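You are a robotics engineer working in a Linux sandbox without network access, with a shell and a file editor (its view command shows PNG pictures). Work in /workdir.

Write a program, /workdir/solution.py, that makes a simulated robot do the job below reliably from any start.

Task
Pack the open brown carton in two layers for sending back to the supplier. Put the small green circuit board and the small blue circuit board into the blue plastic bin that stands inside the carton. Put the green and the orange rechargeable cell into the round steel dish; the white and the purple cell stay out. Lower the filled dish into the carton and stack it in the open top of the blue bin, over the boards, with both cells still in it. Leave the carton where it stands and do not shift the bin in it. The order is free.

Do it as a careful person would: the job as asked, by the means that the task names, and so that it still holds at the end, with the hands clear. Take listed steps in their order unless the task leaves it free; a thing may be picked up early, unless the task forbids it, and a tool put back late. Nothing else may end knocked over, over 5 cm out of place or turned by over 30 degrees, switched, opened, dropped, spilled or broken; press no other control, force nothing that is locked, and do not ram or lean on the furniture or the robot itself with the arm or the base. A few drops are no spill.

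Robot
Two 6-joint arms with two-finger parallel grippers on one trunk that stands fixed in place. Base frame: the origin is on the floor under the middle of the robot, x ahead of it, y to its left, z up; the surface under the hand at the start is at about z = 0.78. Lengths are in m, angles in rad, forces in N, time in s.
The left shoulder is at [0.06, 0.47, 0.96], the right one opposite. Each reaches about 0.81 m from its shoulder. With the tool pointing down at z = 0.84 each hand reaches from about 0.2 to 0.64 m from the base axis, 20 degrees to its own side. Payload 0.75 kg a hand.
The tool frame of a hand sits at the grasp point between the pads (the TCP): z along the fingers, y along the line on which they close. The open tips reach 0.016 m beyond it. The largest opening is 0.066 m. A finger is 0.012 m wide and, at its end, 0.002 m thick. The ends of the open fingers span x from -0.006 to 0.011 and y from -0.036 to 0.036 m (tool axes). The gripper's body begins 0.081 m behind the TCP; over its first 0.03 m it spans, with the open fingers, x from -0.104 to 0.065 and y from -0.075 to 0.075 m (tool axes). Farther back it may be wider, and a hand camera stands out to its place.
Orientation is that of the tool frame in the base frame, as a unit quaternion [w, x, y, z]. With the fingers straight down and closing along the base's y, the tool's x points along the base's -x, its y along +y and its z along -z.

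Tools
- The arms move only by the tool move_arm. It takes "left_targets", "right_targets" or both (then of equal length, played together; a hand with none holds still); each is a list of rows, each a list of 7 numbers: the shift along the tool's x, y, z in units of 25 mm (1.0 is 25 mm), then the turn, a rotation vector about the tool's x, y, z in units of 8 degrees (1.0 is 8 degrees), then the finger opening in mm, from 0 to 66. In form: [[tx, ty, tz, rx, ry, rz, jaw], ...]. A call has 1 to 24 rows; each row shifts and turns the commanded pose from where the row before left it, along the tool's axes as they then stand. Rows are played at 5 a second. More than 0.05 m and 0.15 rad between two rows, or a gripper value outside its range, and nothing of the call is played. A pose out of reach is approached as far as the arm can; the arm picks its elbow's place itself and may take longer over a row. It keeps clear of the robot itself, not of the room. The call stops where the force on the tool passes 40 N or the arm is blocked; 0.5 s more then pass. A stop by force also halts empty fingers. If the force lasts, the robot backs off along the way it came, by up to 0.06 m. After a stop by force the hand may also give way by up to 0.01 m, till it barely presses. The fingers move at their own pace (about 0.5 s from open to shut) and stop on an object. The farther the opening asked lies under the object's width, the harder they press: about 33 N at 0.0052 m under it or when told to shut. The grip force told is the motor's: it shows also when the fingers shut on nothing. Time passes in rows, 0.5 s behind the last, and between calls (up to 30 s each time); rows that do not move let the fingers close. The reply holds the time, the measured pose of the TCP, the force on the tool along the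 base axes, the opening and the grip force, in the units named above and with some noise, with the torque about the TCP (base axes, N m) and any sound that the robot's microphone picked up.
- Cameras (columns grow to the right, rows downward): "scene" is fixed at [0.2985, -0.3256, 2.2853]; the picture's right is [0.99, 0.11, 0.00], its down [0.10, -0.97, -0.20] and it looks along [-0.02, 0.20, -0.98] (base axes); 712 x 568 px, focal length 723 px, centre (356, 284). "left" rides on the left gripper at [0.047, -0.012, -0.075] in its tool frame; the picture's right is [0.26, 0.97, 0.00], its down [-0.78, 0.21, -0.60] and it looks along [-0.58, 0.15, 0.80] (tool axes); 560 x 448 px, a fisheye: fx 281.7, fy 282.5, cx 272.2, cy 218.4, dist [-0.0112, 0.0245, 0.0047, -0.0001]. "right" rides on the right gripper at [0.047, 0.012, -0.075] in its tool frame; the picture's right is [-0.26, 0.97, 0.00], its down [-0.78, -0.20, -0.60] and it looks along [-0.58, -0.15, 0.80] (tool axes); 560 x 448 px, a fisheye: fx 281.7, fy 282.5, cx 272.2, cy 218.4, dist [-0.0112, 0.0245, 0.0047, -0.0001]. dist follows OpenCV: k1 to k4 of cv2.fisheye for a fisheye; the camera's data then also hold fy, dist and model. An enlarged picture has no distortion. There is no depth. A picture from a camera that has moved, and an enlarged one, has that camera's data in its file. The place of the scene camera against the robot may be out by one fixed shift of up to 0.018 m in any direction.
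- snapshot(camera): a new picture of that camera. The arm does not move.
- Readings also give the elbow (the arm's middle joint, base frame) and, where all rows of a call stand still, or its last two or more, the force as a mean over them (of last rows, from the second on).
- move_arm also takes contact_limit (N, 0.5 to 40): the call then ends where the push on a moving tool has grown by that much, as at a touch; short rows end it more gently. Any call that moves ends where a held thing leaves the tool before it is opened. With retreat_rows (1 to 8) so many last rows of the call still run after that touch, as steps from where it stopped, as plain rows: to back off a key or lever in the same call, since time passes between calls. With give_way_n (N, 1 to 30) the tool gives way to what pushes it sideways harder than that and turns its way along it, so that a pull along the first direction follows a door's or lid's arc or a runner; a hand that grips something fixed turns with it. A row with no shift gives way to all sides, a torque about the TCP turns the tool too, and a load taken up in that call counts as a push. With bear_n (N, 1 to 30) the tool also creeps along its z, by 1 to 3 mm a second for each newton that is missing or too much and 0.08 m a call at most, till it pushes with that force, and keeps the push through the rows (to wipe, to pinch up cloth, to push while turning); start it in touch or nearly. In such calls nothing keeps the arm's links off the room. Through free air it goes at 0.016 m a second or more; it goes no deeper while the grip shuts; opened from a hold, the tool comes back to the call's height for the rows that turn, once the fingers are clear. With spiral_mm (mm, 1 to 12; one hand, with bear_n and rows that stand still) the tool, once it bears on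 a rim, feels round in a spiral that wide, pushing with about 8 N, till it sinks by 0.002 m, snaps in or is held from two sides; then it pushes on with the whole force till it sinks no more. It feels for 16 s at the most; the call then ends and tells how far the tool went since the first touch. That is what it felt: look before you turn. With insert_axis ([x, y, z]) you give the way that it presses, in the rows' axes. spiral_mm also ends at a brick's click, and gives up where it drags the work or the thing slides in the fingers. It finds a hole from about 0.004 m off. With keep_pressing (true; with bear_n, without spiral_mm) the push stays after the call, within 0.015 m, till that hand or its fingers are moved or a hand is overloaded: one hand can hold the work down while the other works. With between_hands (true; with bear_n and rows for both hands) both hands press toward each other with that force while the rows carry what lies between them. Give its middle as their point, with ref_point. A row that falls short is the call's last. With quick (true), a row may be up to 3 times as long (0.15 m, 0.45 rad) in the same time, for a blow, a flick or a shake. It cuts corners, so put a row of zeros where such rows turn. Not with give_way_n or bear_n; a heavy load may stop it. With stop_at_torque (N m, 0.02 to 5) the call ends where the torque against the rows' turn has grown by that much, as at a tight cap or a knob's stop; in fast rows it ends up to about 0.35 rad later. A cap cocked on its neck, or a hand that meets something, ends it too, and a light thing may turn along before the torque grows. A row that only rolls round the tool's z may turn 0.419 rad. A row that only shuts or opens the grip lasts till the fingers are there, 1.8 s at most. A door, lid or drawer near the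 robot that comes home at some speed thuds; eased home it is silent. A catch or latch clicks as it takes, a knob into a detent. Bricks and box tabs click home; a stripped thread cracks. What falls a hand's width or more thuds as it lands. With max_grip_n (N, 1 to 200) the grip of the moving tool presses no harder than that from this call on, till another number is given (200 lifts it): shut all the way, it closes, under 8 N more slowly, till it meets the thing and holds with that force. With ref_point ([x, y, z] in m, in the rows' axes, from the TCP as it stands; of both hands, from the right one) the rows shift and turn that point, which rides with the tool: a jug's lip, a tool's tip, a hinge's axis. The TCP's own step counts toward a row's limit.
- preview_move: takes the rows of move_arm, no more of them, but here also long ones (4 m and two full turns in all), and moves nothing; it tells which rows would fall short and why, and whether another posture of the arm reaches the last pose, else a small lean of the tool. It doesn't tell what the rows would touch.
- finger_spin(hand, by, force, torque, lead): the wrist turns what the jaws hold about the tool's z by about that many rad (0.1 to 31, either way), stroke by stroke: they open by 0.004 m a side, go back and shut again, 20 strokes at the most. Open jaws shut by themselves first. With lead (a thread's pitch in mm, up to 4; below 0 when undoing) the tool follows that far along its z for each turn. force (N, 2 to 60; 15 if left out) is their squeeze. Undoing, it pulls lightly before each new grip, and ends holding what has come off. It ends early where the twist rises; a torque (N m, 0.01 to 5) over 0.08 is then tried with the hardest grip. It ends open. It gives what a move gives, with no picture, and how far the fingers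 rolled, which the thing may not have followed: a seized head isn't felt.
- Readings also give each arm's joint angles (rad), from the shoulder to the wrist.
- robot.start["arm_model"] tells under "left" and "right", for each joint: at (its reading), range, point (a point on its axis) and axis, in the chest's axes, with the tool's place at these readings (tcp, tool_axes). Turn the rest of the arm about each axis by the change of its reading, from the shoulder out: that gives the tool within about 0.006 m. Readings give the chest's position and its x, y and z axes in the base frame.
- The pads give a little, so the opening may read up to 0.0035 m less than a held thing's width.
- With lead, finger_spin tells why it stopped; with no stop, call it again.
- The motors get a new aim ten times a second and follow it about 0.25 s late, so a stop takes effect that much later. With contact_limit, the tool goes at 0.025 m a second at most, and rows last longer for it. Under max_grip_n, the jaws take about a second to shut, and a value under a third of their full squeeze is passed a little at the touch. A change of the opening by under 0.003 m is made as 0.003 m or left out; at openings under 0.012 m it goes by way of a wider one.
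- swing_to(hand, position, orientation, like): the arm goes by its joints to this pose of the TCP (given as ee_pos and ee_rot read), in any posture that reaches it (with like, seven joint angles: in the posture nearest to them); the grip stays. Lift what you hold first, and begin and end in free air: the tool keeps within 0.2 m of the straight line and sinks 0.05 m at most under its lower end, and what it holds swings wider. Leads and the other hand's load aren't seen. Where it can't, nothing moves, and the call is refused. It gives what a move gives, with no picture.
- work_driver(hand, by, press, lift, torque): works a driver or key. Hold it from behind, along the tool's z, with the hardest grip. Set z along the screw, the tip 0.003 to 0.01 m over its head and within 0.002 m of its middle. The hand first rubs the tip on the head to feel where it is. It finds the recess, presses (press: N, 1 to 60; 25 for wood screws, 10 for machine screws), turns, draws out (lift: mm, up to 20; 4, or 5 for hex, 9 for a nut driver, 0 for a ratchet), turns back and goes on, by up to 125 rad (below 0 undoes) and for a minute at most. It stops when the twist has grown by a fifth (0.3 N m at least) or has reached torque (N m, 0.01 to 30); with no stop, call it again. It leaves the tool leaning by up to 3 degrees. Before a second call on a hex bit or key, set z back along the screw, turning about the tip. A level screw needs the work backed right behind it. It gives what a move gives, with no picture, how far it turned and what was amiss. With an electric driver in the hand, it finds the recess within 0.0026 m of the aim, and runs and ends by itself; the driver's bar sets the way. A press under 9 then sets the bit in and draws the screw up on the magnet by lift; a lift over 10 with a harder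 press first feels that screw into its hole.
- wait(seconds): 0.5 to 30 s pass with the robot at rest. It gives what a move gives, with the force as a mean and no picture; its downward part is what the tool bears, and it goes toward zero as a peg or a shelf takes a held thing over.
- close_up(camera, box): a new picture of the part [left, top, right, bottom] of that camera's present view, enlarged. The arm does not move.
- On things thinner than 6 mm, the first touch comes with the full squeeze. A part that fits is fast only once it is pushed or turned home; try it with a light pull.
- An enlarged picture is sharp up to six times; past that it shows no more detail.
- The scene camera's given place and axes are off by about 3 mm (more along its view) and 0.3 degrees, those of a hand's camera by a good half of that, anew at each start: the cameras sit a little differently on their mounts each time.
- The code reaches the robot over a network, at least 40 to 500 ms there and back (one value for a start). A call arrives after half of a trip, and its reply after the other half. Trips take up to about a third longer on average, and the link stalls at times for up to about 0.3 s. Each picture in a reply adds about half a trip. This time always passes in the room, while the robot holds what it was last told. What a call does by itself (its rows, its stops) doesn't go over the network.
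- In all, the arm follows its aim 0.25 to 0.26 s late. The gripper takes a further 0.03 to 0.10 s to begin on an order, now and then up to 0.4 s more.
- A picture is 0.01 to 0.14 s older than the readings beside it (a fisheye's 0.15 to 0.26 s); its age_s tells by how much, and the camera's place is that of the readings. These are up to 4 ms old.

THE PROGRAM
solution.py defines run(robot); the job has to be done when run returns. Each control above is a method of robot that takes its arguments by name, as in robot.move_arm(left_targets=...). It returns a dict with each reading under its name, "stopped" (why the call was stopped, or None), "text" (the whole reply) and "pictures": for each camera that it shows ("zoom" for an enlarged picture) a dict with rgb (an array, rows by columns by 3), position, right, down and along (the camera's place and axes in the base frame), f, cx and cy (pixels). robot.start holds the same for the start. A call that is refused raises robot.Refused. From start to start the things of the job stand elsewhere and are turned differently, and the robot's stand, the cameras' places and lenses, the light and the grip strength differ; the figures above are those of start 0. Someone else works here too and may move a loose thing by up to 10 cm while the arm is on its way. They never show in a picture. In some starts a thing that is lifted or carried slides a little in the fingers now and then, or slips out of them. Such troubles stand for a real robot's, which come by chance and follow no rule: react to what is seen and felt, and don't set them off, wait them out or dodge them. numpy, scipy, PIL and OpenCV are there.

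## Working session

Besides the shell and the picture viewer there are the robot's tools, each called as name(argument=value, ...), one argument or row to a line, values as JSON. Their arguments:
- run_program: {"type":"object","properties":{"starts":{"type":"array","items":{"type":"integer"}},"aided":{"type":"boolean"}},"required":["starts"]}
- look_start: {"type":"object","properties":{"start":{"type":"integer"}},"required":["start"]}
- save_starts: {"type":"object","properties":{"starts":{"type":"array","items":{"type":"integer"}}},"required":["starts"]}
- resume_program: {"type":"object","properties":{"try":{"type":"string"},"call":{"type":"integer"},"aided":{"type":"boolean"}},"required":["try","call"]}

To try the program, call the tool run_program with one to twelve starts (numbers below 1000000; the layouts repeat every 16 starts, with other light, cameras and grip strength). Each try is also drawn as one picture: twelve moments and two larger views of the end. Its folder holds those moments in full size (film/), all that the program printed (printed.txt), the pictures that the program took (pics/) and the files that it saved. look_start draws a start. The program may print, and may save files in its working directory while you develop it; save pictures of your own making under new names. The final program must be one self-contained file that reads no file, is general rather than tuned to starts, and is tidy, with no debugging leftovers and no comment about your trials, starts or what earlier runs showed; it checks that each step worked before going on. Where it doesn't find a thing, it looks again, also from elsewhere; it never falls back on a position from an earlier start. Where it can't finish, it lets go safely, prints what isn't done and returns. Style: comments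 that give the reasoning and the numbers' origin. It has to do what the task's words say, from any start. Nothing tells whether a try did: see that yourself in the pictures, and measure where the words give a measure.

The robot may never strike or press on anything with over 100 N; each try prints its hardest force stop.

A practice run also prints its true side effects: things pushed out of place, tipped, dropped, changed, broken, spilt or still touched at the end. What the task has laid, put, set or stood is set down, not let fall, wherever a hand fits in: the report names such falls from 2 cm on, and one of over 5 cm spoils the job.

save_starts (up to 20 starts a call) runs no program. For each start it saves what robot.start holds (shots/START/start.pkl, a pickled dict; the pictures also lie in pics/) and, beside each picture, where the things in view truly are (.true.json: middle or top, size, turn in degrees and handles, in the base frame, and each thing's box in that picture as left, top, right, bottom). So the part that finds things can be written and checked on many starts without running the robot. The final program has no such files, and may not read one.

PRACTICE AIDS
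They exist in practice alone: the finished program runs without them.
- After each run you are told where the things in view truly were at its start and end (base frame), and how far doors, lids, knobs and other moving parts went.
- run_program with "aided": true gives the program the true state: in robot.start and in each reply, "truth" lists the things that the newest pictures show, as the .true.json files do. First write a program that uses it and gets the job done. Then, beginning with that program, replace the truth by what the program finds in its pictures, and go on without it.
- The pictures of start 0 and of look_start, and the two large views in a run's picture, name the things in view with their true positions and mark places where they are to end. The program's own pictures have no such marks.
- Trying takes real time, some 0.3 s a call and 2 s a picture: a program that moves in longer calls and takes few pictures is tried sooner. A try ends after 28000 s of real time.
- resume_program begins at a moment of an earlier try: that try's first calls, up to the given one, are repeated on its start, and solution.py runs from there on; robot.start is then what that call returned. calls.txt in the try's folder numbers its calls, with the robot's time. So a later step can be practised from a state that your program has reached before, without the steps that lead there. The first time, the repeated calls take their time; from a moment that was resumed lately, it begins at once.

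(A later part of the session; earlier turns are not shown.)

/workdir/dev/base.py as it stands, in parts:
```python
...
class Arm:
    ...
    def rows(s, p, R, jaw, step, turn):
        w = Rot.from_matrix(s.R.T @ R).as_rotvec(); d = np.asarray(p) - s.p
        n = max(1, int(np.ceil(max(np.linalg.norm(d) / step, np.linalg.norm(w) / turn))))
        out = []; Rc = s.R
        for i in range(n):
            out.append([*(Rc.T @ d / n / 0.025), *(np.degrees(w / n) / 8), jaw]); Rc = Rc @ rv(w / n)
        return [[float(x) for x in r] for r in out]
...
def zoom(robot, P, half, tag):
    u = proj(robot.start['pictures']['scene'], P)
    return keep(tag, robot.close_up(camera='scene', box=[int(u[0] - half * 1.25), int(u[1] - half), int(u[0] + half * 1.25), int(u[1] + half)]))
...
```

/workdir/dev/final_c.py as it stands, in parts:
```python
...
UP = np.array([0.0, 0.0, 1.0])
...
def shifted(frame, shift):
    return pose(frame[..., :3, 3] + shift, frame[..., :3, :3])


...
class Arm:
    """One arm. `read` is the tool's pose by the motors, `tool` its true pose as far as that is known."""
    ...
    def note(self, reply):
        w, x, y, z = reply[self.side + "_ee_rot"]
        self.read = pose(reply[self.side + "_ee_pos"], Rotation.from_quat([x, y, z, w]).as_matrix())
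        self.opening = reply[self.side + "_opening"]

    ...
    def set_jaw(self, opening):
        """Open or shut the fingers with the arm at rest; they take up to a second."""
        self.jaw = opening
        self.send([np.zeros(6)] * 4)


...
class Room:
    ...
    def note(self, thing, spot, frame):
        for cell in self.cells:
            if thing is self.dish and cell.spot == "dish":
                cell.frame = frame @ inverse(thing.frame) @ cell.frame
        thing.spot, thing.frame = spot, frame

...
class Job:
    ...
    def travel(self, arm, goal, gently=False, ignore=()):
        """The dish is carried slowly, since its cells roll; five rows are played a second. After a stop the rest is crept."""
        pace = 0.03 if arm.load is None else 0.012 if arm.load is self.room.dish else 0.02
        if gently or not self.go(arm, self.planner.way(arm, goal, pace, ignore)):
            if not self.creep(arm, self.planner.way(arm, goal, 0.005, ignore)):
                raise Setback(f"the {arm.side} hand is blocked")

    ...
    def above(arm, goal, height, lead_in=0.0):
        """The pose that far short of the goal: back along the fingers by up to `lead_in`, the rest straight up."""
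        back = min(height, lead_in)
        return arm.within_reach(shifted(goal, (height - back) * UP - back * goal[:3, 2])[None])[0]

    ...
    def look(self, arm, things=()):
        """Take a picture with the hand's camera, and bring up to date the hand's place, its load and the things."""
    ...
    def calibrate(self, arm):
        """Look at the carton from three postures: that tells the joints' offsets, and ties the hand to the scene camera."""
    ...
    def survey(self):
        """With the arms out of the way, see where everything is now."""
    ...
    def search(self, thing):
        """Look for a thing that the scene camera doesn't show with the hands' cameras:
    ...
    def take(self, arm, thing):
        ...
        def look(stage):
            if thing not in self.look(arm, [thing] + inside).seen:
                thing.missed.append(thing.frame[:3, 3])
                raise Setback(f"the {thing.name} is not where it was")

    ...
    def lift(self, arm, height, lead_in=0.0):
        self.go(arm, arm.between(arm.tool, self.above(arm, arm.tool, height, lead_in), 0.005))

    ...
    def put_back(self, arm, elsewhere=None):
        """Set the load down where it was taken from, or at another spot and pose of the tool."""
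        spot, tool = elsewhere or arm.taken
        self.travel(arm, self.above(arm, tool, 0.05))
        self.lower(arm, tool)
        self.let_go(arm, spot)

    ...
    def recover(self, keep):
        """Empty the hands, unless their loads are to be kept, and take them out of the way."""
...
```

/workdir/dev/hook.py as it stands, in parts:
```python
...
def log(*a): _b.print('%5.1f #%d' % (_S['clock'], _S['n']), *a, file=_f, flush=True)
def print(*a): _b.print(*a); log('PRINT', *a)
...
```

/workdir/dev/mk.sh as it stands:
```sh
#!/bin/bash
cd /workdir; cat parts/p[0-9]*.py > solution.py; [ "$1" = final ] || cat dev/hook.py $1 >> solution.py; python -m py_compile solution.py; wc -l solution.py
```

```bash
cd /workdir && cat dev/x_dish.py; tail -52 runs/049_start400/calls.txt | tr '\n' ';'
cat > dev/x_weak.py <<'E'
def _send(self, rows):
    for at in range(0, len(rows), 24):
        targets = [[*map(float, row), 1000 * float(self.jaw)] for row in rows[at:at + 24]]
        reply = self.robot.move_arm(**{self.side + "_targets": targets}, max_grip_n=_G[0])
        self.note(reply)
        if reply["stopped"]: return reply["stopped"]
Arm.send = _send
_G = [200]
def _run(robot):
    job = Job(robot); room = job.room; arm = room.arms[1]
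    job.survey(); job.calibrate(arm)
    for g in (20, 14, 10, 7):
        _G[0] = g; job.survey(); log('GRIP', g)
        try:
            job.take(arm, room.dish); arm.set_jaw(0); job.lift(arm, 0.03); job.look(arm)
            for k in range(2):
                job.travel(arm, job.above(arm, arm.tool, 0.10)); job.look(arm)
                job.travel(arm, shifted(arm.tool, -0.10 * UP)); job.look(arm)
            job.put_back(arm)
        except Setback as e: print(e); job.recover(False)
E
dev/mk.sh dev/x_weak.py
```

```text
def _run(robot):
    job = Job(robot); room = job.room; arm = room.arms[1]; dish = room.dish
    job.survey(); job.calibrate(arm); job.survey()
    def state(tag):
        job.look(arm); t = _S['truth']['dish']; f = inverse(arm.read)
        cells = [np.linalg.norm((np.array(_S['truth'][c]['centre']) - arm.tool[:3, 3])[:2]) for c in ('green cell', 'orange cell')]
        _b.print(tag, 'open %.1f' % (arm.opening * 1000), place(f, np.array(t['centre'])) * 1000, 'tilt', t['tilt'], 'cells', np.array(cells) * 1000, 'F', _LOG[-2][2].get('right_grasp_force'))
    for depth in (0.026, 0.021, 0.014):
        Dish.depth = depth
        try:
            job.take(arm, dish); state('depth %d lifted' % (depth * 1000))
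            home = shifted(arm.tool, UP * 0.0)
            out = unit((arm.tool @ arm.held)[:3, 3] - arm.tool[:3, 3]) * [1, 1, 0]
            down = nudged(shifted(home, UP * 0.012), np.r_[0, 0, 0, unit(np.cross(UP, out)) * 6 * DEG])
            job.go(arm, arm.between(arm.tool, down, 0.005)); state('  far side down')
            for i in range(2):
                up = shifted(down, UP * 0.05)
                job.go(arm, np.concatenate([arm.between(down, up, 0.025), arm.between(up, down, 0.025)] * 3)); state('  shaken')
            job.put_back(arm); job.travel(arm, job.above(arm, arm.tool, 0.06)); job.look(arm, [dish] + room.cells)
        except Setback as s:
            print(depth, s); job.recover(False); job.survey()
166 272.2 s move_arm;167 273.9 s move_arm;168 274.0 s snapshot;169 275.8 s move_arm;170 277.2 s move_arm;171 278.8 s move_arm;172 281.3 s move_arm;173 282.6 s move_arm;174 282.7 s snapshot;175 285.9 s move_arm;176 286.0 s snapshot;177 286.4 s close_up;178 286.7 s close_up;179 287.2 s close_up;180 287.6 s close_up;181 288.3 s close_up;182 293.6 s move_arm;183 293.7 s snapshot;184 295.8 s move_arm;185 297.4 s move_arm;186 299.1 s move_arm;187 299.2 s snapshot;188 301.1 s move_arm;189 302.4 s move_arm;190 303.8 s move_arm;191 305.4 s move_arm;192 307.7 s move_arm;193 307.8 s snapshot;194 312.3 s move_arm;195 312.4 s snapshot;196 318.8 s move_arm;197 320.0 s move_arm;198 320.1 s snapshot;199 322.4 s move_arm;200 324.1 s move_arm;201 325.7 s move_arm;202 327.1 s move_arm;203 328.6 s move_arm;204 330.0 s move_arm;205 330.1 s snapshot;206 332.1 s move_arm;207 333.3 s move_arm;208 334.4 s move_arm;209 336.0 s move_arm;210 338.3 s move_arm;211 339.6 s move_arm;212 339.7 s snapshot;213 344.7 s move_arm;214 344.8 s snapshot;215 345.1 s close_up;216 345.4 s close_up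;217 345.7 s close_up;1753 solution.py
```

resume_program(
  try="049_start400",
  call=175,
)

```text
start 400: the program ran to its end; ended at 517 s after 173 calls; force stops 0; side effects: none; picture: runs/053_start400/film.png
truly, at the start (base frame, m): green relay board middle [0.314, 0.347, 0.791], turned -4.0 degrees; repair bin middle [0.34, -0.001, 0.846], turned -86.0 degrees; burnt blue relay board middle [0.329, 0.251, 0.791], turned -24.0 degrees; green rechargeable cell middle [0.43, -0.322, 0.787], turned 17.0 degrees; screw dish top [0.271, -0.313, 0.794], turned -88.0 degrees; orange rechargeable cell middle [0.44, -0.437, 0.787], turned 31.0 degrees; steel parts dish middle [0.271, -0.313, 0.801], turned -88.0 degrees; open carton middle [0.34, 0.0, 0.87], turned -3.0 degrees; large blue capacitor middle [0.53, 0.17, 0.822], turned -90.0 degrees; power transistor middle [0.507, 0.02, 0.782], turned -90.0 degrees; yellow capacitor discharger middle [0.541, 0.085, 0.788], turned -90.0 degrees; power transistor middle [0.537, 0.02, 0.782], turned -90.0 degrees; fresh carbon filter cassette middle [0.55, -0.07, 0.787], turned -90.0 degrees; power transistor middle [0.567, 0.02, 0.782], turned -90.0 degrees; white rechargeable cell middle [0.58, -0.29, 0.787], turned -90.0 degrees; purple rechargeable cell middle [0.58, -0.33, 0.787], turned -90.0 degrees
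truly, at the end (base frame, m): green relay board middle [0.297, -0.016, 0.799], turned -84.0 degrees; repair bin middle [0.34, -0.001, 0.846], turned -86.0 degrees; burnt blue relay board middle [0.387, 0.014, 0.799], turned 94.0 degrees; green rechargeable cell middle [0.245, -0.28, 0.801], turned -56.0 degrees; screw dish top [0.276, -0.313, 0.794], turned -82.0 degrees; orange rechargeable cell middle [0.24, -0.3, 0.801], turned 124.0 degrees; steel parts dish middle [0.276, -0.313, 0.801], turned -82.0 degrees; white rechargeable cell middle [0.58, -0.29, 0.787], turned -90.0 degrees; flux brush middle [0.495, -0.453, 0.784], turned -90.0 degrees; purple rechargeable cell middle [0.58, -0.33, 0.787], turned -90.0 degrees; open carton middle [0.34, 0.0, 0.87], turned -3.0 degrees; fresh carbon filter cassette middle [0.55, -0.07, 0.787], turned -90.0 degrees; sponge middle [0.59, -0.45, 0.796]; red probe lead middle [0.337, 0.684, 0.787]; black probe lead middle [0.36, 0.711, 0.79]; power transistor middle [0.507, 0.02, 0.782], turned -90.0 degrees
truly, parts that move: multimeter dial turns from 0 (shut) to 120 (open) degrees: 0 at the start, 0 to 0 on the way, 0 at the end; test fan rotor turns from 0 (shut) to 360 (open) degrees: 0 at the start, 0 to 0 on the way, 0 at the end; preheater dial turns from 0 (shut) to 140 (open) degrees: 0 at the start, 0 to 0 on the way, 0 at the end
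```

```bash
cd /workdir && cp dev/final_c.py solution.py; cat > dev/hold.py <<'E'
import re,sys,pickle,numpy as np
np.set_printoptions(precision=1,suppress=True,linewidth=220)
f='/workdir/runs/%s/log.txt'%sys.argv[1]; L=pickle.load(open(f[:-3]+'pkl','rb'))
for l in open(f):
    if re.search('GRIP|PRINT|STOPPED|plan take|Error',l): print(l.strip()[:150])
    m=re.search(r"#(\d+)   load (\w+) \[(.*?)\] held \[(.*?)\] \[(.*?)\] yaw \S+ tilt (\S+)",l)
    if m: r=L[int(m[1])-1][2]; print('   ',l[:10],m[2],'held',m[4],'tilt',m[6],'F',r['right_grasp_force'],'op',r['right_opening']*1000)
E
python dev/hold.py 053_start400
```

```text
318.0 #38 GRIP 20
318.0 #38 plan take the dish [ 252.9 -252.5  810.9] yaw -160 tilt 21.0 open 26 clear [34.9 10.5] strain -0.53
    340.8 #51  True held  -1.2 -53.1  53.9 tilt 1.3 F 20.9 op 3.5
    344.0 #53  True held  -1.1 -51.9  57.7 tilt 3.2 F 21.6 op 3.9
    347.2 #55  True held  -0.8 -51.5  57.8 tilt 3.4 F 22.3 op 3.9
    350.1 #57  True held  -1.4 -50.5  56.  tilt 4.6 F 22.3 op 3.9
    353.3 #59  True held  -1.4 -50.6  57.  tilt 3.8 F 22.2 op 3.9
368.1 #73 GRIP 14
368.1 #73 plan take the dish [ 254.  -251.4  810.9] yaw -158 tilt 21.0 open 26 clear [35.2 13. ] strain -0.53
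    391.1 #86  True held   2.6 -49.2  61.6 tilt 6.3 F 14.6 op 4.0
    394.1 #88  True held   2.3 -48.7  61.9 tilt 6.2 F 14.3 op 4.0
    397.4 #90  True held   2.4 -48.7  61.3 tilt 6.0 F 15.0 op 4.0
    400.3 #92  True held   2.  -48.8  62.1 tilt 6.1 F 15.0 op 4.0
    403.6 #94  True held   2.4 -48.6  61.6 tilt 6.3 F 14.7 op 4.0
419.1 #108 GRIP 10
419.1 #108 plan take the dish [ 254.7 -250.8  810.9] yaw -157 tilt 21.0 open 26 clear [31.3 13. ] strain -0.53
    442.9 #121 True held   2.8 -48.7  59.6 tilt 5.6 F 11.9 op 4.5
    445.9 #123 True held   3.1 -49.2  59.9 tilt 5.9 F 12.1 op 4.5
    449.2 #125 True held   2.8 -49.1  59.7 tilt 6.0 F 11.5 op 4.5
    452.1 #127 True held   2.7 -49.1  59.8 tilt 6.3 F 12.1 op 4.5
    455.4 #129 True held   3.2 -49.1  59.7 tilt 6.1 F 12.1 op 4.5
469.1 #142 GRIP 7
469.1 #142 plan take the dish [ 340.3 -279.5  810.9] yaw 123 tilt 21.0 open 26 clear [44.6 86.3] strain -0.69
    492.6 #155 True held   5.  -47.4  58.  tilt 7.4 F 7.6 op 4.6
    495.6 #157 True held   5.6 -45.2  63.1 tilt 9.3 F 9.3 op 5.0
    498.6 #159 True held   5.1 -45.2  62.1 tilt 8.7 F 8.7 op 4.8
    501.5 #161 True held   5.5 -46.2  64.6 tilt 8.3 F 8.6 op 4.8
    504.5 #163 True held   3.3 -40.9  71.  tilt 13.5 F 5.8 op 6.0
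```

```bash
cd /workdir && cat > solution.py <<'E'
def run(robot):
    s = robot.start
    print([(k, s[k]) for k in s if k.startswith('right_') and any(w in k for w in ('ee_pos', 'force', 'opening'))], s.get('stopped'))
E
```

```text
(no output)
```

resume_program(
  try="050_start412",
  call=229,
)

```text
start 412: the program ran to its end; ended at 377 s after 0 calls; force stops 1, the hardest at 40 N; side effects: screw dish is still touched; picture: runs/054_start412/film.png
truly, at the start (base frame, m): green relay board middle [0.297, 0.372, 0.791], turned 9.0 degrees; repair bin middle [0.34, 0.049, 0.846], turned -86.0 degrees; burnt blue relay board middle [0.426, 0.229, 0.791], turned 0.0 degrees; green rechargeable cell middle [0.433, -0.288, 0.787], turned 91.0 degrees; screw dish top [0.28, -0.29, 0.794], turned 150.0 degrees; orange rechargeable cell middle [0.45, -0.2, 0.787], turned -84.0 degrees; steel parts dish middle [0.28, -0.29, 0.801], turned 150.0 degrees; open carton middle [0.34, 0.05, 0.87], turned -3.0 degrees; large blue capacitor middle [0.53, 0.22, 0.822], turned -90.0 degrees; power transistor middle [0.507, 0.07, 0.782], turned -90.0 degrees; yellow capacitor discharger middle [0.541, 0.135, 0.788], turned -90.0 degrees; fresh carbon filter cassette middle [0.55, -0.02, 0.787], turned -90.0 degrees; power transistor middle [0.537, 0.07, 0.782], turned -90.0 degrees
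truly, at the end (base frame, m): green relay board middle [0.297, 0.032, 0.799], turned -86.0 degrees; repair bin middle [0.34, 0.049, 0.846], turned -86.0 degrees; burnt blue relay board middle [0.391, 0.06, 0.799], turned 79.0 degrees; green rechargeable cell middle [0.347, 0.083, 0.994], turned 136.0 degrees; screw dish top [0.342, 0.044, 0.991], turned 38.0 degrees; orange rechargeable cell middle [0.385, 0.073, 0.992], turned 35.0 degrees; steel parts dish middle [0.343, 0.045, 0.998], turned 38.0 degrees; open carton middle [0.34, 0.05, 0.87], turned -3.0 degrees; power transistor middle [0.507, 0.07, 0.782], turned -90.0 degrees; red probe lead middle [0.337, 0.734, 0.787]; yellow capacitor discharger middle [0.541, 0.135, 0.788], turned -90.0 degrees; power transistor middle [0.537, 0.07, 0.782], turned -90.0 degrees; large blue capacitor middle [0.53, 0.22, 0.822], turned -90.0 degrees; fresh carbon filter cassette middle [0.55, -0.02, 0.787], turned -90.0 degrees; black probe lead middle [0.36, 0.761, 0.79]; power transistor middle [0.567, 0.07, 0.782], turned -90.0 degrees
truly, parts that move: preheater dial turns from 0 (shut) to 140 (open) degrees: 0 at the start, 0 to 0 on the way, 0 at the end
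[('right_ee_pos', [0.2711, 0.0618, 1.019]), ('right_wrist_force', [-3.4, -14.8, -13.1]), ('right_opening', 0.0027), ('right_grasp_force', 32.8)] None
```

```bash
cd /workdir && cp dev/final_c.py solution.py && wc -l solution.py
```

```text
1665 solution.py
```

run_program(
  starts=[416,417,418,419,420,421,422,423,424,425,426,427],
)

```text
start 416: the program ran to its end; ended at 367 s after 214 calls; force stops 0; side effects: none; picture: runs/055_start416/film.png
truly, at the start (base frame, m): green relay board middle [0.314, 0.347, 0.791], turned -4.0 degrees; repair bin middle [0.34, -0.001, 0.846], turned -86.0 degrees; burnt blue relay board middle [0.329, 0.251, 0.791], turned -24.0 degrees; green rechargeable cell middle [0.43, -0.322, 0.787], turned 17.0 degrees; screw dish top [0.271, -0.313, 0.794], turned -88.0 degrees; orange rechargeable cell middle [0.44, -0.437, 0.787], turned 31.0 degrees; steel parts dish middle [0.271, -0.313, 0.801], turned -88.0 degrees; open carton middle [0.34, 0.0, 0.87], turned -3.0 degrees; power transistor middle [0.507, 0.02, 0.782], turned -90.0 degrees; large blue capacitor middle [0.53, 0.17, 0.822], turned -90.0 degrees; yellow capacitor discharger middle [0.541, 0.085, 0.788], turned -90.0 degrees; power transistor middle [0.537, 0.02, 0.782], turned -90.0 degrees; fresh carbon filter cassette middle [0.55, -0.07, 0.787], turned -90.0 degrees; power transistor middle [0.567, 0.02, 0.782], turned -90.0 degrees; white rechargeable cell middle [0.58, -0.29, 0.787], turned -90.0 degrees; purple rechargeable cell middle [0.58, -0.33, 0.787], turned -90.0 degrees
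truly, at the end (base frame, m): green relay board middle [0.292, -0.018, 0.799], turned -85.0 degrees; repair bin middle [0.34, -0.001, 0.846], turned -86.0 degrees; burnt blue relay board middle [0.39, 0.016, 0.799], turned 92.0 degrees; green rechargeable cell middle [0.377, 0.012, 0.895], turned 25.0 degrees; screw dish top [0.344, -0.001, 0.89], turned -10.0 degrees; orange rechargeable cell middle [0.393, 0.016, 0.894], turned 18.0 degrees; steel parts dish middle [0.345, -0.001, 0.897], turned -10.0 degrees; red probe lead middle [0.337, 0.684, 0.787]; black probe lead middle [0.36, 0.711, 0.79]; flux brush middle [0.495, -0.453, 0.784], turned -90.0 degrees; soldering iron stand middle [0.575, 0.49, 0.808], turned -90.0 degrees; red test probe middle [0.569, 0.695, 0.785], turned -90.0 degrees; multimeter dial middle [0.443, 0.86, 0.812], turned to 0.0 degrees (shut 0.0, open 120.0); long-nose pliers middle [0.324, 0.891, 0.786], turned -90.0 degrees; soldering iron middle [0.586, 0.49, 0.823], turned -90.0 degrees; black test probe middle [0.569, 0.725, 0.785], turned -90.0 degrees
truly, parts that move: multimeter dial turns from 0 (shut) to 120 (open) degrees: 0 at the start, 0 to 0 on the way, 0 at the end; test fan rotor turns from 0 (shut) to 360 (open) degrees: 0 at the start, 0 to 0 on the way, 0 at the end; multimeter light button slides from 0 (shut) to 2 (open) mm: -0 at the start, -0 to -0 on the way, -0 at the end; preheater dial turns from 0 (shut) to 140 (open) degrees: 0 at the start, 0 to 0 on the way, 0 at the end; charger spring contact slides from 0 (shut) to 4 (open) mm: -0 at the start, -0 to -0 on the way, -0 at the end

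start 417: the program ran to its end; ended at 449 s after 241 calls; force stops 0; side effects: none; picture: runs/055_start417/film.png
truly, at the start (base frame, m): green relay board middle [0.287, 0.187, 0.791], turned 34.0 degrees; repair bin middle [0.34, -0.001, 0.846], turned -86.0 degrees; burnt blue relay board middle [0.407, 0.324, 0.791], turned -127.0 degrees; green rechargeable cell middle [0.413, -0.321, 0.787], turned -180.0 degrees; screw dish top [0.276, -0.261, 0.794], turned -111.0 degrees; orange rechargeable cell middle [0.385, -0.396, 0.787], turned 130.0 degrees; steel parts dish middle [0.276, -0.261, 0.801], turned -111.0 degrees; open carton middle [0.34, 0.0, 0.87], turned -3.0 degrees; large blue capacitor middle [0.53, 0.17, 0.822], turned -90.0 degrees; power transistor middle [0.506, 0.02, 0.782], turned -90.0 degrees; yellow capacitor discharger middle [0.541, 0.085, 0.788], turned -90.0 degrees; power transistor middle [0.536, 0.02, 0.782], turned -90.0 degrees; power transistor middle [0.566, 0.02, 0.782], turned -90.0 degrees; fresh carbon filter cassette middle [0.55, -0.07, 0.787], turned -90.0 degrees; white rechargeable cell middle [0.58, -0.29, 0.787], turned -90.0 degrees
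truly, at the end (base frame, m): green relay board middle [0.296, -0.018, 0.799], turned -85.0 degrees; repair bin middle [0.34, -0.001, 0.846], turned -86.0 degrees; burnt blue relay board middle [0.383, 0.015, 0.799], turned 95.0 degrees; green rechargeable cell middle [0.341, 0.05, 0.892], turned -82.0 degrees; screw dish top [0.345, -0.001, 0.885], turned 31.0 degrees; orange rechargeable cell middle [0.342, 0.036, 0.892], turned 94.0 degrees; steel parts dish middle [0.345, -0.001, 0.892], turned 31.0 degrees; red probe lead middle [0.337, 0.684, 0.787]; black probe lead middle [0.36, 0.711, 0.79]; flux brush middle [0.495, -0.453, 0.784], turned -90.0 degrees
truly, parts that move: multimeter dial turns from 0 (shut) to 120 (open) degrees: 0 at the start, 0 to 0 on the way, 0 at the end; test fan rotor turns from 0 (shut) to 360 (open) degrees: 0 at the start, 0 to 0 on the way, 0 at the end; multimeter light button slides from 0 (shut) to 2 (open) mm: -0 at the start, -0 to -0 on the way, -0 at the end; preheater dial turns from 0 (shut) to 140 (open) degrees: 0 at the start, 0 to 0 on the way, 0 at the end

start 418: the program ran to its end; ended at 351 s after 235 calls; force stops 0; side effects: none; picture: runs/055_start418/film.png
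truly, at the start (base frame, m): green relay board middle [0.255, 0.315, 0.791], turned -40.0 degrees; repair bin middle [0.34, -0.001, 0.846], turned -86.0 degrees; burnt blue relay board middle [0.437, 0.321, 0.791], turned 167.0 degrees; green rechargeable cell middle [0.457, -0.245, 0.787], turned -64.0 degrees; screw dish top [0.27, -0.335, 0.794], turned 16.0 degrees; orange rechargeable cell middle [0.441, -0.401, 0.787], turned -179.0 degrees; steel parts dish middle [0.27, -0.335, 0.801], turned 16.0 degrees; open carton middle [0.34, 0.0, 0.87], turned -3.0 degrees; large blue capacitor middle [0.53, 0.17, 0.822], turned -90.0 degrees; power transistor middle [0.507, 0.02, 0.782], turned -90.0 degrees; yellow capacitor discharger middle [0.541, 0.085, 0.788], turned -90.0 degrees; power transistor middle [0.537, 0.02, 0.782], turned -90.0 degrees; fresh carbon filter cassette middle [0.55, -0.07, 0.787], turned -90.0 degrees; power transistor middle [0.567, 0.02, 0.782], turned -90.0 degrees
truly, at the end (base frame, m): green relay board middle [0.295, -0.017, 0.799], turned -86.0 degrees; repair bin middle [0.34, -0.001, 0.846], turned -86.0 degrees; burnt blue relay board middle [0.387, 0.014, 0.799], turned 95.0 degrees; green rechargeable cell middle [0.396, 0.01, 0.894], turned 12.0 degrees; screw dish top [0.345, -0.001, 0.889], turned 89.0 degrees; orange rechargeable cell middle [0.382, 0.008, 0.895], turned 11.0 degrees; steel parts dish middle [0.345, -0.001, 0.896], turned 89.0 degrees; red probe lead middle [0.337, 0.684, 0.787]; black probe lead middle [0.36, 0.711, 0.79]; flux brush middle [0.495, -0.453, 0.784], turned -90.0 degrees; multimeter dial middle [0.443, 0.86, 0.812], turned to 0.0 degrees (shut 0.0, open 120.0); long-nose pliers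 middle [0.324, 0.891, 0.786], turned -90.0 degrees; soldering iron stand middle [0.575, 0.49, 0.808], turned -90.0 degrees; red test probe middle [0.569, 0.695, 0.785], turned -90.0 degrees
truly, parts that move: multimeter dial turns from 0 (shut) to 120 (open) degrees: 0 at the start, 0 to 0 on the way, 0 at the end; test fan rotor turns from 0 (shut) to 360 (open) degrees: 0 at the start, 0 to 0 on the way, 0 at the end; multimeter light button slides from 0 (shut) to 2 (open) mm: -0 at the start, -0 to -0 on the way, -0 at the end; preheater dial turns from 0 (shut) to 140 (open) degrees: 0 at the start, 0 to 0 on the way, 0 at the end; charger spring contact slides from 0 (shut) to 4 (open) mm: -0 at the start, -0 to -0 on the way, -0 at the end

start 419: the program ran to its end; ended at 351 s after 229 calls; force stops 0; side effects: none; picture: runs/055_start419/film.png
truly, at the start (base frame, m): green relay board middle [0.257, 0.336, 0.791], turned 67.0 degrees; repair bin middle [0.34, -0.001, 0.846], turned -86.0 degrees; burnt blue relay board middle [0.326, 0.234, 0.791], turned -8.0 degrees; green rechargeable cell middle [0.425, -0.183, 0.787], turned -83.0 degrees; screw dish top [0.261, -0.229, 0.794], turned 4.0 degrees; orange rechargeable cell middle [0.433, -0.407, 0.787], turned 155.0 degrees; steel parts dish middle [0.261, -0.229, 0.801], turned 4.0 degrees; open carton middle [0.34, 0.0, 0.87], turned -3.0 degrees; large blue capacitor middle [0.53, 0.17, 0.822], turned -90.0 degrees; power transistor middle [0.507, 0.02, 0.782], turned -90.0 degrees; yellow capacitor discharger middle [0.541, 0.085, 0.788], turned -90.0 degrees; power transistor middle [0.537, 0.02, 0.782], turned -90.0 degrees; fresh carbon filter cassette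 middle [0.55, -0.07, 0.787], turned -90.0 degrees; power transistor middle [0.567, 0.02, 0.782], turned -90.0 degrees
truly, at the end (base frame, m): green relay board middle [0.379, -0.01, 0.799], turned -86.0 degrees; repair bin middle [0.34, -0.001, 0.846], turned -86.0 degrees; burnt blue relay board middle [0.296, -0.018, 0.799], turned -85.0 degrees; green rechargeable cell middle [0.382, 0.005, 0.898], turned 115.0 degrees; screw dish top [0.346, 0.0, 0.889], turned 168.0 degrees; orange rechargeable cell middle [0.378, 0.018, 0.898], turned 115.0 degrees; steel parts dish middle [0.346, 0.0, 0.896], turned 168.0 degrees; red probe lead middle [0.337, 0.684, 0.787]; black probe lead middle [0.36, 0.711, 0.79]; flux brush middle [0.495, -0.453, 0.784], turned -90.0 degrees; soldering iron stand middle [0.575, 0.49, 0.808], turned -90.0 degrees; red test probe middle [0.569, 0.695, 0.785], turned -90.0 degrees; multimeter light button middle [0.48, 0.833, 0.81], slid to -0.0 (shut 0.0, open 0.002)
truly, parts that move: multimeter dial turns from 0 (shut) to 120 (open) degrees: 0 at the start, 0 to 0 on the way, 0 at the end; test fan rotor turns from 0 (shut) to 360 (open) degrees: 0 at the start, 0 to 0 on the way, 0 at the end; multimeter light button slides from 0 (shut) to 2 (open) mm: -0 at the start, -0 to -0 on the way, -0 at the end

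start 420: the program ran to its end; ended at 432 s after 220 calls; force stops 0; side effects: none; picture: runs/055_start420/film.png
truly, at the start (base frame, m): green relay board middle [0.41, 0.256, 0.791], turned -5.0 degrees; repair bin middle [0.34, 0.049, 0.846], turned -86.0 degrees; burnt blue relay board middle [0.379, 0.356, 0.791], turned 165.0 degrees; green rechargeable cell middle [0.458, -0.244, 0.787], turned 167.0 degrees; screw dish top [0.283, -0.19, 0.794], turned -92.0 degrees; orange rechargeable cell middle [0.367, -0.307, 0.787], turned -60.0 degrees; steel parts dish middle [0.283, -0.19, 0.801], turned -92.0 degrees; open carton middle [0.34, 0.05, 0.87], turned -3.0 degrees; large blue capacitor middle [0.53, 0.22, 0.822], turned -90.0 degrees; power transistor middle [0.507, 0.07, 0.782], turned -90.0 degrees; yellow capacitor discharger middle [0.541, 0.135, 0.788], turned -90.0 degrees; power transistor middle [0.537, 0.07, 0.782], turned -90.0 degrees; fresh carbon filter cassette middle [0.55, -0.02, 0.787], turned -90.0 degrees; power transistor middle [0.567, 0.07, 0.782], turned -90.0 degrees
truly, at the end (base frame, m): green relay board middle [0.391, 0.067, 0.799], turned 96.0 degrees; repair bin middle [0.34, 0.049, 0.846], turned -86.0 degrees; burnt blue relay board middle [0.293, 0.035, 0.799], turned -86.0 degrees; green rechargeable cell middle [0.369, 0.085, 0.895], turned -80.0 degrees; screw dish top [0.344, 0.05, 0.889], turned 66.0 degrees; orange rechargeable cell middle [0.375, 0.071, 0.895], turned -90.0 degrees; steel parts dish middle [0.344, 0.05, 0.896], turned 66.0 degrees; red probe lead middle [0.337, 0.734, 0.787]; black probe lead middle [0.36, 0.761, 0.79]; flux brush middle [0.495, -0.403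, 0.784], turned -90.0 degrees; soldering iron stand middle [0.575, 0.54, 0.808], turned -90.0 degrees
truly, parts that move: test fan rotor turns from 0 (shut) to 360 (open) degrees: 0 at the start, 0 to 0 on the way, 0 at the end; preheater dial turns from 0 (shut) to 140 (open) degrees: 0 at the start, 0 to 0 on the way, 0 at the end; charger spring contact slides from 0 (shut) to 4 (open) mm: -0 at the start, -0 to -0 on the way, -0 at the end

start 421: the program ran to its end; ended at 348 s after 234 calls; force stops 0; side effects: none; picture: runs/055_start421/film.png
truly, at the start (base frame, m): green relay board middle [0.278, 0.4, 0.791], turned -101.0 degrees; repair bin middle [0.34, 0.049, 0.846], turned -86.0 degrees; burnt blue relay board middle [0.441, 0.394, 0.791], turned 42.0 degrees; green rechargeable cell middle [0.399, -0.202, 0.787], turned 10.0 degrees; screw dish top [0.264, -0.28, 0.794], turned -177.0 degrees; orange rechargeable cell middle [0.384, -0.131, 0.787], turned 97.0 degrees; steel parts dish middle [0.264, -0.28, 0.801], turned -177.0 degrees; open carton middle [0.34, 0.05, 0.87], turned -3.0 degrees; large blue capacitor middle [0.53, 0.22, 0.822], turned -90.0 degrees; yellow capacitor discharger middle [0.541, 0.135, 0.788], turned -90.0 degrees; power transistor middle [0.506, 0.07, 0.782], turned -90.0 degrees; power transistor middle [0.536, 0.07, 0.782], turned -90.0 degrees; fresh carbon filter cassette middle [0.55, -0.02, 0.787], turned -90.0 degrees; power transistor middle [0.566, 0.07, 0.782], turned -90.0 degrees
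truly, at the end (base frame, m): green relay board middle [0.388, 0.068, 0.799], turned 95.0 degrees; repair bin middle [0.34, 0.05, 0.846], turned -86.0 degrees; burnt blue relay board middle [0.295, 0.034, 0.799], turned -85.0 degrees; green rechargeable cell middle [0.313, 0.011, 0.896], turned 47.0 degrees; screw dish top [0.346, 0.051, 0.888], turned -79.0 degrees; orange rechargeable cell middle [0.38, 0.09, 0.894], turned 50.0 degrees; steel parts dish middle [0.346, 0.051, 0.895], turned -79.0 degrees; red probe lead middle [0.337, 0.734, 0.787]; black probe lead middle [0.36, 0.761, 0.79]; flux brush middle [0.495, -0.403, 0.784], turned -90.0 degrees; soldering iron stand middle [0.575, 0.54, 0.808], turned -90.0 degrees; soldering iron middle [0.586, 0.54, 0.823], turned -90.0 degrees
truly, parts that move: test fan rotor turns from 0 (shut) to 360 (open) degrees: 0 at the start, 0 to 0 on the way, 0 at the end; soldering temperature dial turns from 0 (shut) to 180 (open) degrees: 0 at the start, 0 to 0 on the way, 0 at the end; soldering station switch slides from 0 (shut) to 12 (open) mm: -0 at the start, -0 to -0 on the way, -0 at the end; preheater dial turns from 0 (shut) to 140 (open) degrees: 0 at the start, 0 to 0 on the way, 0 at the end

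start 422: the program ran to its end; ended at 383 s after 230 calls; force stops 0; side effects: none; picture: runs/055_start422/film.png
truly, at the start (base frame, m): green relay board middle [0.263, 0.269, 0.791], turned -144.0 degrees; repair bin middle [0.34, -0.001, 0.846], turned -86.0 degrees; burnt blue relay board middle [0.407, 0.25, 0.791], turned -7.0 degrees; green rechargeable cell middle [0.435, -0.282, 0.787], turned 140.0 degrees; screw dish top [0.279, -0.241, 0.794], turned -175.0 degrees; orange rechargeable cell middle [0.397, -0.21, 0.787], turned 170.0 degrees; steel parts dish middle [0.279, -0.241, 0.801], turned -175.0 degrees; open carton middle [0.34, 0.0, 0.87], turned -3.0 degrees; large blue capacitor middle [0.53, 0.17, 0.822], turned -90.0 degrees; power transistor middle [0.507, 0.02, 0.782], turned -90.0 degrees; yellow capacitor discharger middle [0.541, 0.085, 0.788], turned -90.0 degrees; power transistor middle [0.537, 0.02, 0.782], turned -90.0 degrees; power transistor middle [0.567, 0.02, 0.782], turned -90.0 degrees; fresh carbon filter cassette middle [0.55, -0.07, 0.787], turned -90.0 degrees
truly, at the end (base frame, m): green relay board middle [0.283, -0.014, 0.799], turned -88.0 degrees; repair bin middle [0.34, -0.001, 0.846], turned -86.0 degrees; burnt blue relay board middle [0.38, 0.017, 0.799], turned 93.0 degrees; green rechargeable cell middle [0.385, -0.004, 0.895], turned -57.0 degrees; screw dish top [0.346, -0.001, 0.888], turned -17.0 degrees; orange rechargeable cell middle [0.382, 0.01, 0.895], turned 123.0 degrees; steel parts dish middle [0.346, -0.001, 0.895], turned -17.0 degrees; red probe lead middle [0.337, 0.684, 0.787]; black probe lead middle [0.36, 0.711, 0.79]; flux brush middle [0.495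, -0.453, 0.784], turned -90.0 degrees; soldering iron stand middle [0.575, 0.49, 0.808], turned -90.0 degrees; red test probe middle [0.569, 0.695, 0.785], turned -90.0 degrees; multimeter dial middle [0.443, 0.86, 0.812], turned to 0.0 degrees (shut 0.0, open 120.0); long-nose pliers middle [0.324, 0.891, 0.786], turned -90.0 degrees
truly, parts that move: multimeter dial turns from 0 (shut) to 120 (open) degrees: 0 at the start, 0 to 0 on the way, 0 at the end; test fan rotor turns from 0 (shut) to 360 (open) degrees: 0 at the start, 0 to 0 on the way, 0 at the end; multimeter light button slides from 0 (shut) to 2 (open) mm: -0 at the start, -0 to -0 on the way, -0 at the end; preheater dial turns from 0 (shut) to 140 (open) degrees: 0 at the start, 0 to 0 on the way, 0 at the end; charger spring contact slides from 0 (shut) to 4 (open) mm: -0 at the start, -0 to -0 on the way, -0 at the end

start 423: the program ran to its end; ended at 364 s after 220 calls; force stops 0; side effects: none; picture: runs/055_start423/film.png
truly, at the start (base frame, m): green relay board middle [0.291, 0.317, 0.791], turned -152.0 degrees; repair bin middle [0.34, 0.049, 0.846], turned -86.0 degrees; burnt blue relay board middle [0.428, 0.307, 0.791], turned 2.0 degrees; green rechargeable cell middle [0.443, -0.242, 0.787], turned 97.0 degrees; screw dish top [0.295, -0.283, 0.794], turned 55.0 degrees; orange rechargeable cell middle [0.334, -0.141, 0.787], turned 57.0 degrees; steel parts dish middle [0.295, -0.283, 0.801], turned 55.0 degrees; open carton middle [0.34, 0.05, 0.87], turned -3.0 degrees; power transistor middle [0.507, 0.07, 0.782], turned -90.0 degrees; large blue capacitor middle [0.53, 0.22, 0.822], turned -90.0 degrees; yellow capacitor discharger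 middle [0.541, 0.135, 0.788], turned -90.0 degrees; power transistor middle [0.537, 0.07, 0.782], turned -90.0 degrees; fresh carbon filter cassette middle [0.55, -0.02, 0.787], turned -90.0 degrees
truly, at the end (base frame, m): green relay board middle [0.387, 0.065, 0.799], turned 95.0 degrees; repair bin middle [0.34, 0.049, 0.846], turned -86.0 degrees; burnt blue relay board middle [0.288, 0.03, 0.799], turned -85.0 degrees; green rechargeable cell middle [0.356, 0.013, 0.895], turned -78.0 degrees; screw dish top [0.342, 0.049, 0.889], turned -167.0 degrees; orange rechargeable cell middle [0.344, -0.002, 0.896], turned 91.0 degrees; steel parts dish middle [0.342, 0.049, 0.896], turned -167.0 degrees; red probe lead middle [0.337, 0.734, 0.787]; black probe lead middle [0.36, 0.761, 0.79]; flux brush middle [0.495, -0.403, 0.784], turned -90.0 degrees; soldering iron stand middle [0.575, 0.54, 0.808], turned -90.0 degrees; soldering iron middle [0.586, 0.54, 0.823], turned -90.0 degrees
truly, parts that move: test fan rotor turns from 0 (shut) to 360 (open) degrees: 0 at the start, 0 to 0 on the way, 0 at the end; power supply switch slides from 0 (shut) to 12 (open) mm: -0 at the start, -0 to -0 on the way, -0 at the end; voltage dial turns from 0 (shut) to 180 (open) degrees: 0 at the start, 0 to 0 on the way, 0 at the end; preheater dial turns from 0 (shut) to 140 (open) degrees: 0 at the start, 0 to 0 on the way, 0 at the end

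start 424: the program ran to its end; ended at 356 s after 219 calls; force stops 0; side effects: none; picture: runs/055_start424/film.png
truly, at the start (base frame, m): green relay board middle [0.364, 0.327, 0.791], turned 123.0 degrees; repair bin middle [0.34, -0.001, 0.846], turned -86.0 degrees; burnt blue relay board middle [0.409, 0.183, 0.791], turned -15.0 degrees; green rechargeable cell middle [0.45, -0.225, 0.787], turned -73.0 degrees; screw dish top [0.285, -0.306, 0.794], turned 95.0 degrees; orange rechargeable cell middle [0.388, -0.165, 0.787], turned 109.0 degrees; steel parts dish middle [0.285, -0.306, 0.801], turned 95.0 degrees; open carton middle [0.34, 0.0, 0.87], turned -3.0 degrees; large blue capacitor middle [0.53, 0.17, 0.822], turned -90.0 degrees; yellow capacitor discharger middle [0.541, 0.085, 0.788], turned -90.0 degrees; fresh carbon filter cassette middle [0.55, -0.07, 0.787], turned -90.0 degrees; power transistor middle [0.536, 0.02, 0.782], turned -90.0 degrees; white rechargeable cell middle [0.58, -0.29, 0.787], turned -90.0 degrees; power transistor middle [0.566, 0.02, 0.782], turned -90.0 degrees; purple rechargeable cell middle [0.58, -0.33, 0.787], turned -90.0 degrees
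truly, at the end (base frame, m): green relay board middle [0.296, -0.017, 0.799], turned -87.0 degrees; repair bin middle [0.34, -0.001, 0.846], turned -86.0 degrees; burnt blue relay board middle [0.388, 0.013, 0.799], turned 91.0 degrees; green rechargeable cell middle [0.384, 0.009, 0.894], turned 15.0 degrees; screw dish top [0.348, -0.002, 0.888], turned 164.0 degrees; orange rechargeable cell middle [0.398, 0.012, 0.894], turned -169.0 degrees; steel parts dish middle [0.348, -0.002, 0.895], turned 164.0 degrees; red probe lead middle [0.337, 0.684, 0.787]; black probe lead middle [0.36, 0.711, 0.79]; flux brush middle [0.495, -0.453, 0.784], turned -90.0 degrees; soldering iron stand middle [0.575, 0.49, 0.808], turned -90.0 degrees; soldering iron middle [0.586, 0.49, 0.823], turned -90.0 degrees
truly, parts that move: multimeter dial turns from 0 (shut) to 120 (open) degrees: 0 at the start, 0 to 0 on the way, 0 at the end; test fan rotor turns from 0 (shut) to 360 (open) degrees: 0 at the start, 0 to 0 on the way, 0 at the end; multimeter light button slides from 0 (shut) to 2 (open) mm: -0 at the start, -0 to -0 on the way, -0 at the end; voltage dial turns from 0 (shut) to 180 (open) degrees: 0 at the start, 0 to 0 on the way, 0 at the end; preheater dial turns from 0 (shut) to 140 (open) degrees: 0 at the start, 0 to 0 on the way, 0 at the end

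start 425: the program ran to its end; ended at 356 s after 241 calls; force stops 0; side effects: none; picture: runs/055_start425/film.png
truly, at the start (base frame, m): green relay board middle [0.238, 0.39, 0.791], turned 12.0 degrees; repair bin middle [0.34, 0.049, 0.846], turned -86.0 degrees; burnt blue relay board middle [0.393, 0.351, 0.791], turned -74.0 degrees; green rechargeable cell middle [0.407, -0.152, 0.787], turned 20.0 degrees; screw dish top [0.291, -0.303, 0.794], turned -180.0 degrees; orange rechargeable cell middle [0.331, -0.179, 0.787], turned -141.0 degrees; steel parts dish middle [0.291, -0.303, 0.801], turned -180.0 degrees; open carton middle [0.34, 0.05, 0.87], turned -3.0 degrees; large blue capacitor middle [0.53, 0.22, 0.822], turned -90.0 degrees; power transistor middle [0.507, 0.07, 0.782], turned -90.0 degrees; yellow capacitor discharger middle [0.541, 0.135, 0.788], turned -90.0 degrees; fresh carbon filter cassette middle [0.55, -0.02, 0.787], turned -90.0 degrees; power transistor middle [0.537, 0.07, 0.782], turned -90.0 degrees; power transistor middle [0.567, 0.07, 0.782], turned -90.0 degrees
truly, at the end (base frame, m): green relay board middle [0.298, 0.032, 0.799], turned -87.0 degrees; repair bin middle [0.34, 0.049, 0.846], turned -86.0 degrees; burnt blue relay board middle [0.387, 0.065, 0.799], turned 96.0 degrees; green rechargeable cell middle [0.347, 0.013, 0.896], turned -85.0 degrees; screw dish top [0.345, 0.05, 0.889], turned -38.0 degrees; orange rechargeable cell middle [0.346, -0.002, 0.896], turned -89.0 degrees; steel parts dish middle [0.345, 0.05, 0.896], turned -38.0 degrees; red probe lead middle [0.337, 0.734, 0.787]; black probe lead middle [0.36, 0.761, 0.79]; flux brush middle [0.495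, -0.403, 0.784], turned -90.0 degrees; soldering iron stand middle [0.575, 0.54, 0.808], turned -90.0 degrees
truly, parts that move: test fan rotor turns from 0 (shut) to 360 (open) degrees: 0 at the start, 0 to 0 on the way, 0 at the end

start 426: the program ran to its end; ended at 375 s after 245 calls; force stops 0; side effects: none; picture: runs/055_start426/film.png
truly, at the start (base frame, m): green relay board middle [0.311, 0.305, 0.791], turned 174.0 degrees; repair bin middle [0.39, 0.049, 0.846], turned -86.0 degrees; burnt blue relay board middle [0.457, 0.335, 0.791], turned -28.0 degrees; green rechargeable cell middle [0.46, -0.163, 0.787], turned -3.0 degrees; screw dish top [0.323, -0.183, 0.794], turned -178.0 degrees; orange rechargeable cell middle [0.445, -0.322, 0.787], turned -108.0 degrees; steel parts dish middle [0.323, -0.183, 0.801], turned -178.0 degrees; open carton middle [0.39, 0.05, 0.87], turned -3.0 degrees; large blue capacitor middle [0.58, 0.22, 0.822], turned -90.0 degrees; yellow capacitor discharger middle [0.591, 0.135, 0.788], turned -90.0 degrees; power transistor middle [0.557, 0.07, 0.782], turned -90.0 degrees; power transistor middle [0.587, 0.07, 0.782], turned -90.0 degrees
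truly, at the end (base frame, m): green relay board middle [0.345, 0.031, 0.799], turned -85.0 degrees; repair bin middle [0.39, 0.049, 0.846], turned -86.0 degrees; burnt blue relay board middle [0.433, 0.065, 0.799], turned 93.0 degrees; green rechargeable cell middle [0.434, 0.017, 0.896], turned -41.0 degrees; screw dish top [0.395, 0.05, 0.89], turned -9.0 degrees; orange rechargeable cell middle [0.437, 0.042, 0.896], turned -38.0 degrees; steel parts dish middle [0.395, 0.05, 0.897], turned -9.0 degrees; red probe lead middle [0.387, 0.734, 0.787]; flux brush middle [0.545, -0.403, 0.784], turned -90.0 degrees
truly, parts that move: test fan rotor turns from 0 (shut) to 360 (open) degrees: 0 at the start, 0 to 0 on the way, 0 at the end; preheater dial turns from 0 (shut) to 140 (open) degrees: 0 at the start, 0 to 0 on the way, 0 at the end
Setback: the dish does not hang in the hand as it should

start 427: the program ran to its end; ended at 443 s after 242 calls; force stops 0; side effects: none; picture: runs/055_start427/film.png
truly, at the start (base frame, m): green relay board middle [0.327, 0.302, 0.791], turned -136.0 degrees; repair bin middle [0.34, -0.001, 0.846], turned -86.0 degrees; burnt blue relay board middle [0.451, 0.304, 0.791], turned 82.0 degrees; green rechargeable cell middle [0.395, -0.174, 0.787], turned 177.0 degrees; screw dish top [0.266, -0.252, 0.794], turned 15.0 degrees; orange rechargeable cell middle [0.458, -0.305, 0.787], turned 68.0 degrees; steel parts dish middle [0.266, -0.252, 0.801], turned 15.0 degrees; open carton middle [0.34, 0.0, 0.87], turned -3.0 degrees; large blue capacitor middle [0.53, 0.17, 0.822], turned -90.0 degrees; yellow capacitor discharger middle [0.541, 0.085, 0.788], turned -90.0 degrees;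 power transistor middle [0.506, 0.02, 0.782], turned -90.0 degrees; fresh carbon filter cassette middle [0.55, -0.07, 0.787], turned -90.0 degrees; power transistor middle [0.536, 0.02, 0.782], turned -90.0 degrees; white rechargeable cell middle [0.58, -0.29, 0.787], turned -90.0 degrees; power transistor middle [0.566, 0.02, 0.782], turned -90.0 degrees; purple rechargeable cell middle [0.58, -0.33, 0.787], turned -90.0 degrees
truly, at the end (base frame, m): green relay board middle [0.297, -0.014, 0.799], turned -90.0 degrees; repair bin middle [0.34, -0.001, 0.846], turned -86.0 degrees; burnt blue relay board middle [0.385, 0.015, 0.799], turned 92.0 degrees; green rechargeable cell middle [0.373, -0.045, 0.896], turned 119.0 degrees; screw dish top [0.346, 0.0, 0.889], turned 169.0 degrees; orange rechargeable cell middle [0.331, 0.048, 0.897], turned 109.0 degrees; steel parts dish middle [0.347, 0.0, 0.896], turned 169.0 degrees; red probe lead middle [0.337, 0.684, 0.787]; black probe lead middle [0.36, 0.711, 0.79]; flux brush middle [0.495, -0.453, 0.784], turned -90.0 degrees; soldering iron stand middle [0.575, 0.49, 0.808], turned -90.0 degrees; red test probe middle [0.569, 0.695, 0.785], turned -90.0 degrees; multimeter dial middle [0.443, 0.86, 0.812], turned to 0.0 degrees (shut 0.0, open 120.0); long-nose pliers middle [0.324, 0.891, 0.786], turned -90.0 degrees; soldering iron middle [0.586, 0.49, 0.823], turned -90.0 degrees; black test probe middle [0.569, 0.725, 0.785], turned -90.0 degrees
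truly, parts that move: multimeter dial turns from 0 (shut) to 120 (open) degrees: 0 at the start, 0 to 0 on the way, 0 at the end; test fan rotor turns from 0 (shut) to 360 (open) degrees: 0 at the start, 0 to 0 on the way, 0 at the end; multimeter light button slides from 0 (shut) to 2 (open) mm: -0 at the start, -0 to -0 on the way, -0 at the end; power supply switch slides from 0 (shut) to 12 (open) mm: -0 at the start, -0 to -0 on the way, -0 at the end; voltage dial turns from 0 (shut) to 180 (open) degrees: 0 at the start, 0 to 0 on the way, 0 at the end; soldering temperature dial turns from 0 (shut) to 180 (open) degrees: 0 at the start, 0 to 0 on the way, 0 at the end; preheater dial turns from 0 (shut) to 140 (open) degrees: 0 at the start, 0 to 0 on the way, 0 at the end
```

```bash
cd /workdir && cmp solution.py runs/055_start427/solution.py && cmp solution.py runs/049_start400/solution.py && echo same; cat runs/0{49,50,55}_*/printed.txt | sort | uniq -c; python - <<'E'
import cv2,glob,numpy as np
T=[]
for d in sorted(glob.glob('runs/049_*')+glob.glob('runs/050_*')+glob.glob('runs/055_*')):
    im=cv2.resize(cv2.imread(sorted(glob.glob(d+'/pics/*zoom.png'))[-1]),(250,200),interpolation=cv2.INTER_AREA)
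    cv2.putText(im,d[-3:],(4,16),0,.55,(0,255,255),2); T.append(im)
cv2.imwrite('/tmp/m0.png',np.vstack([np.hstack(T[i:i+7]) for i in range(0,28,7)]))
E
```

```text
same
      3 Setback: the dish does not hang in the hand as it should
      2 Setback: the dish slipped out of the fingers
      3 Setback: the green board is not where it was
```

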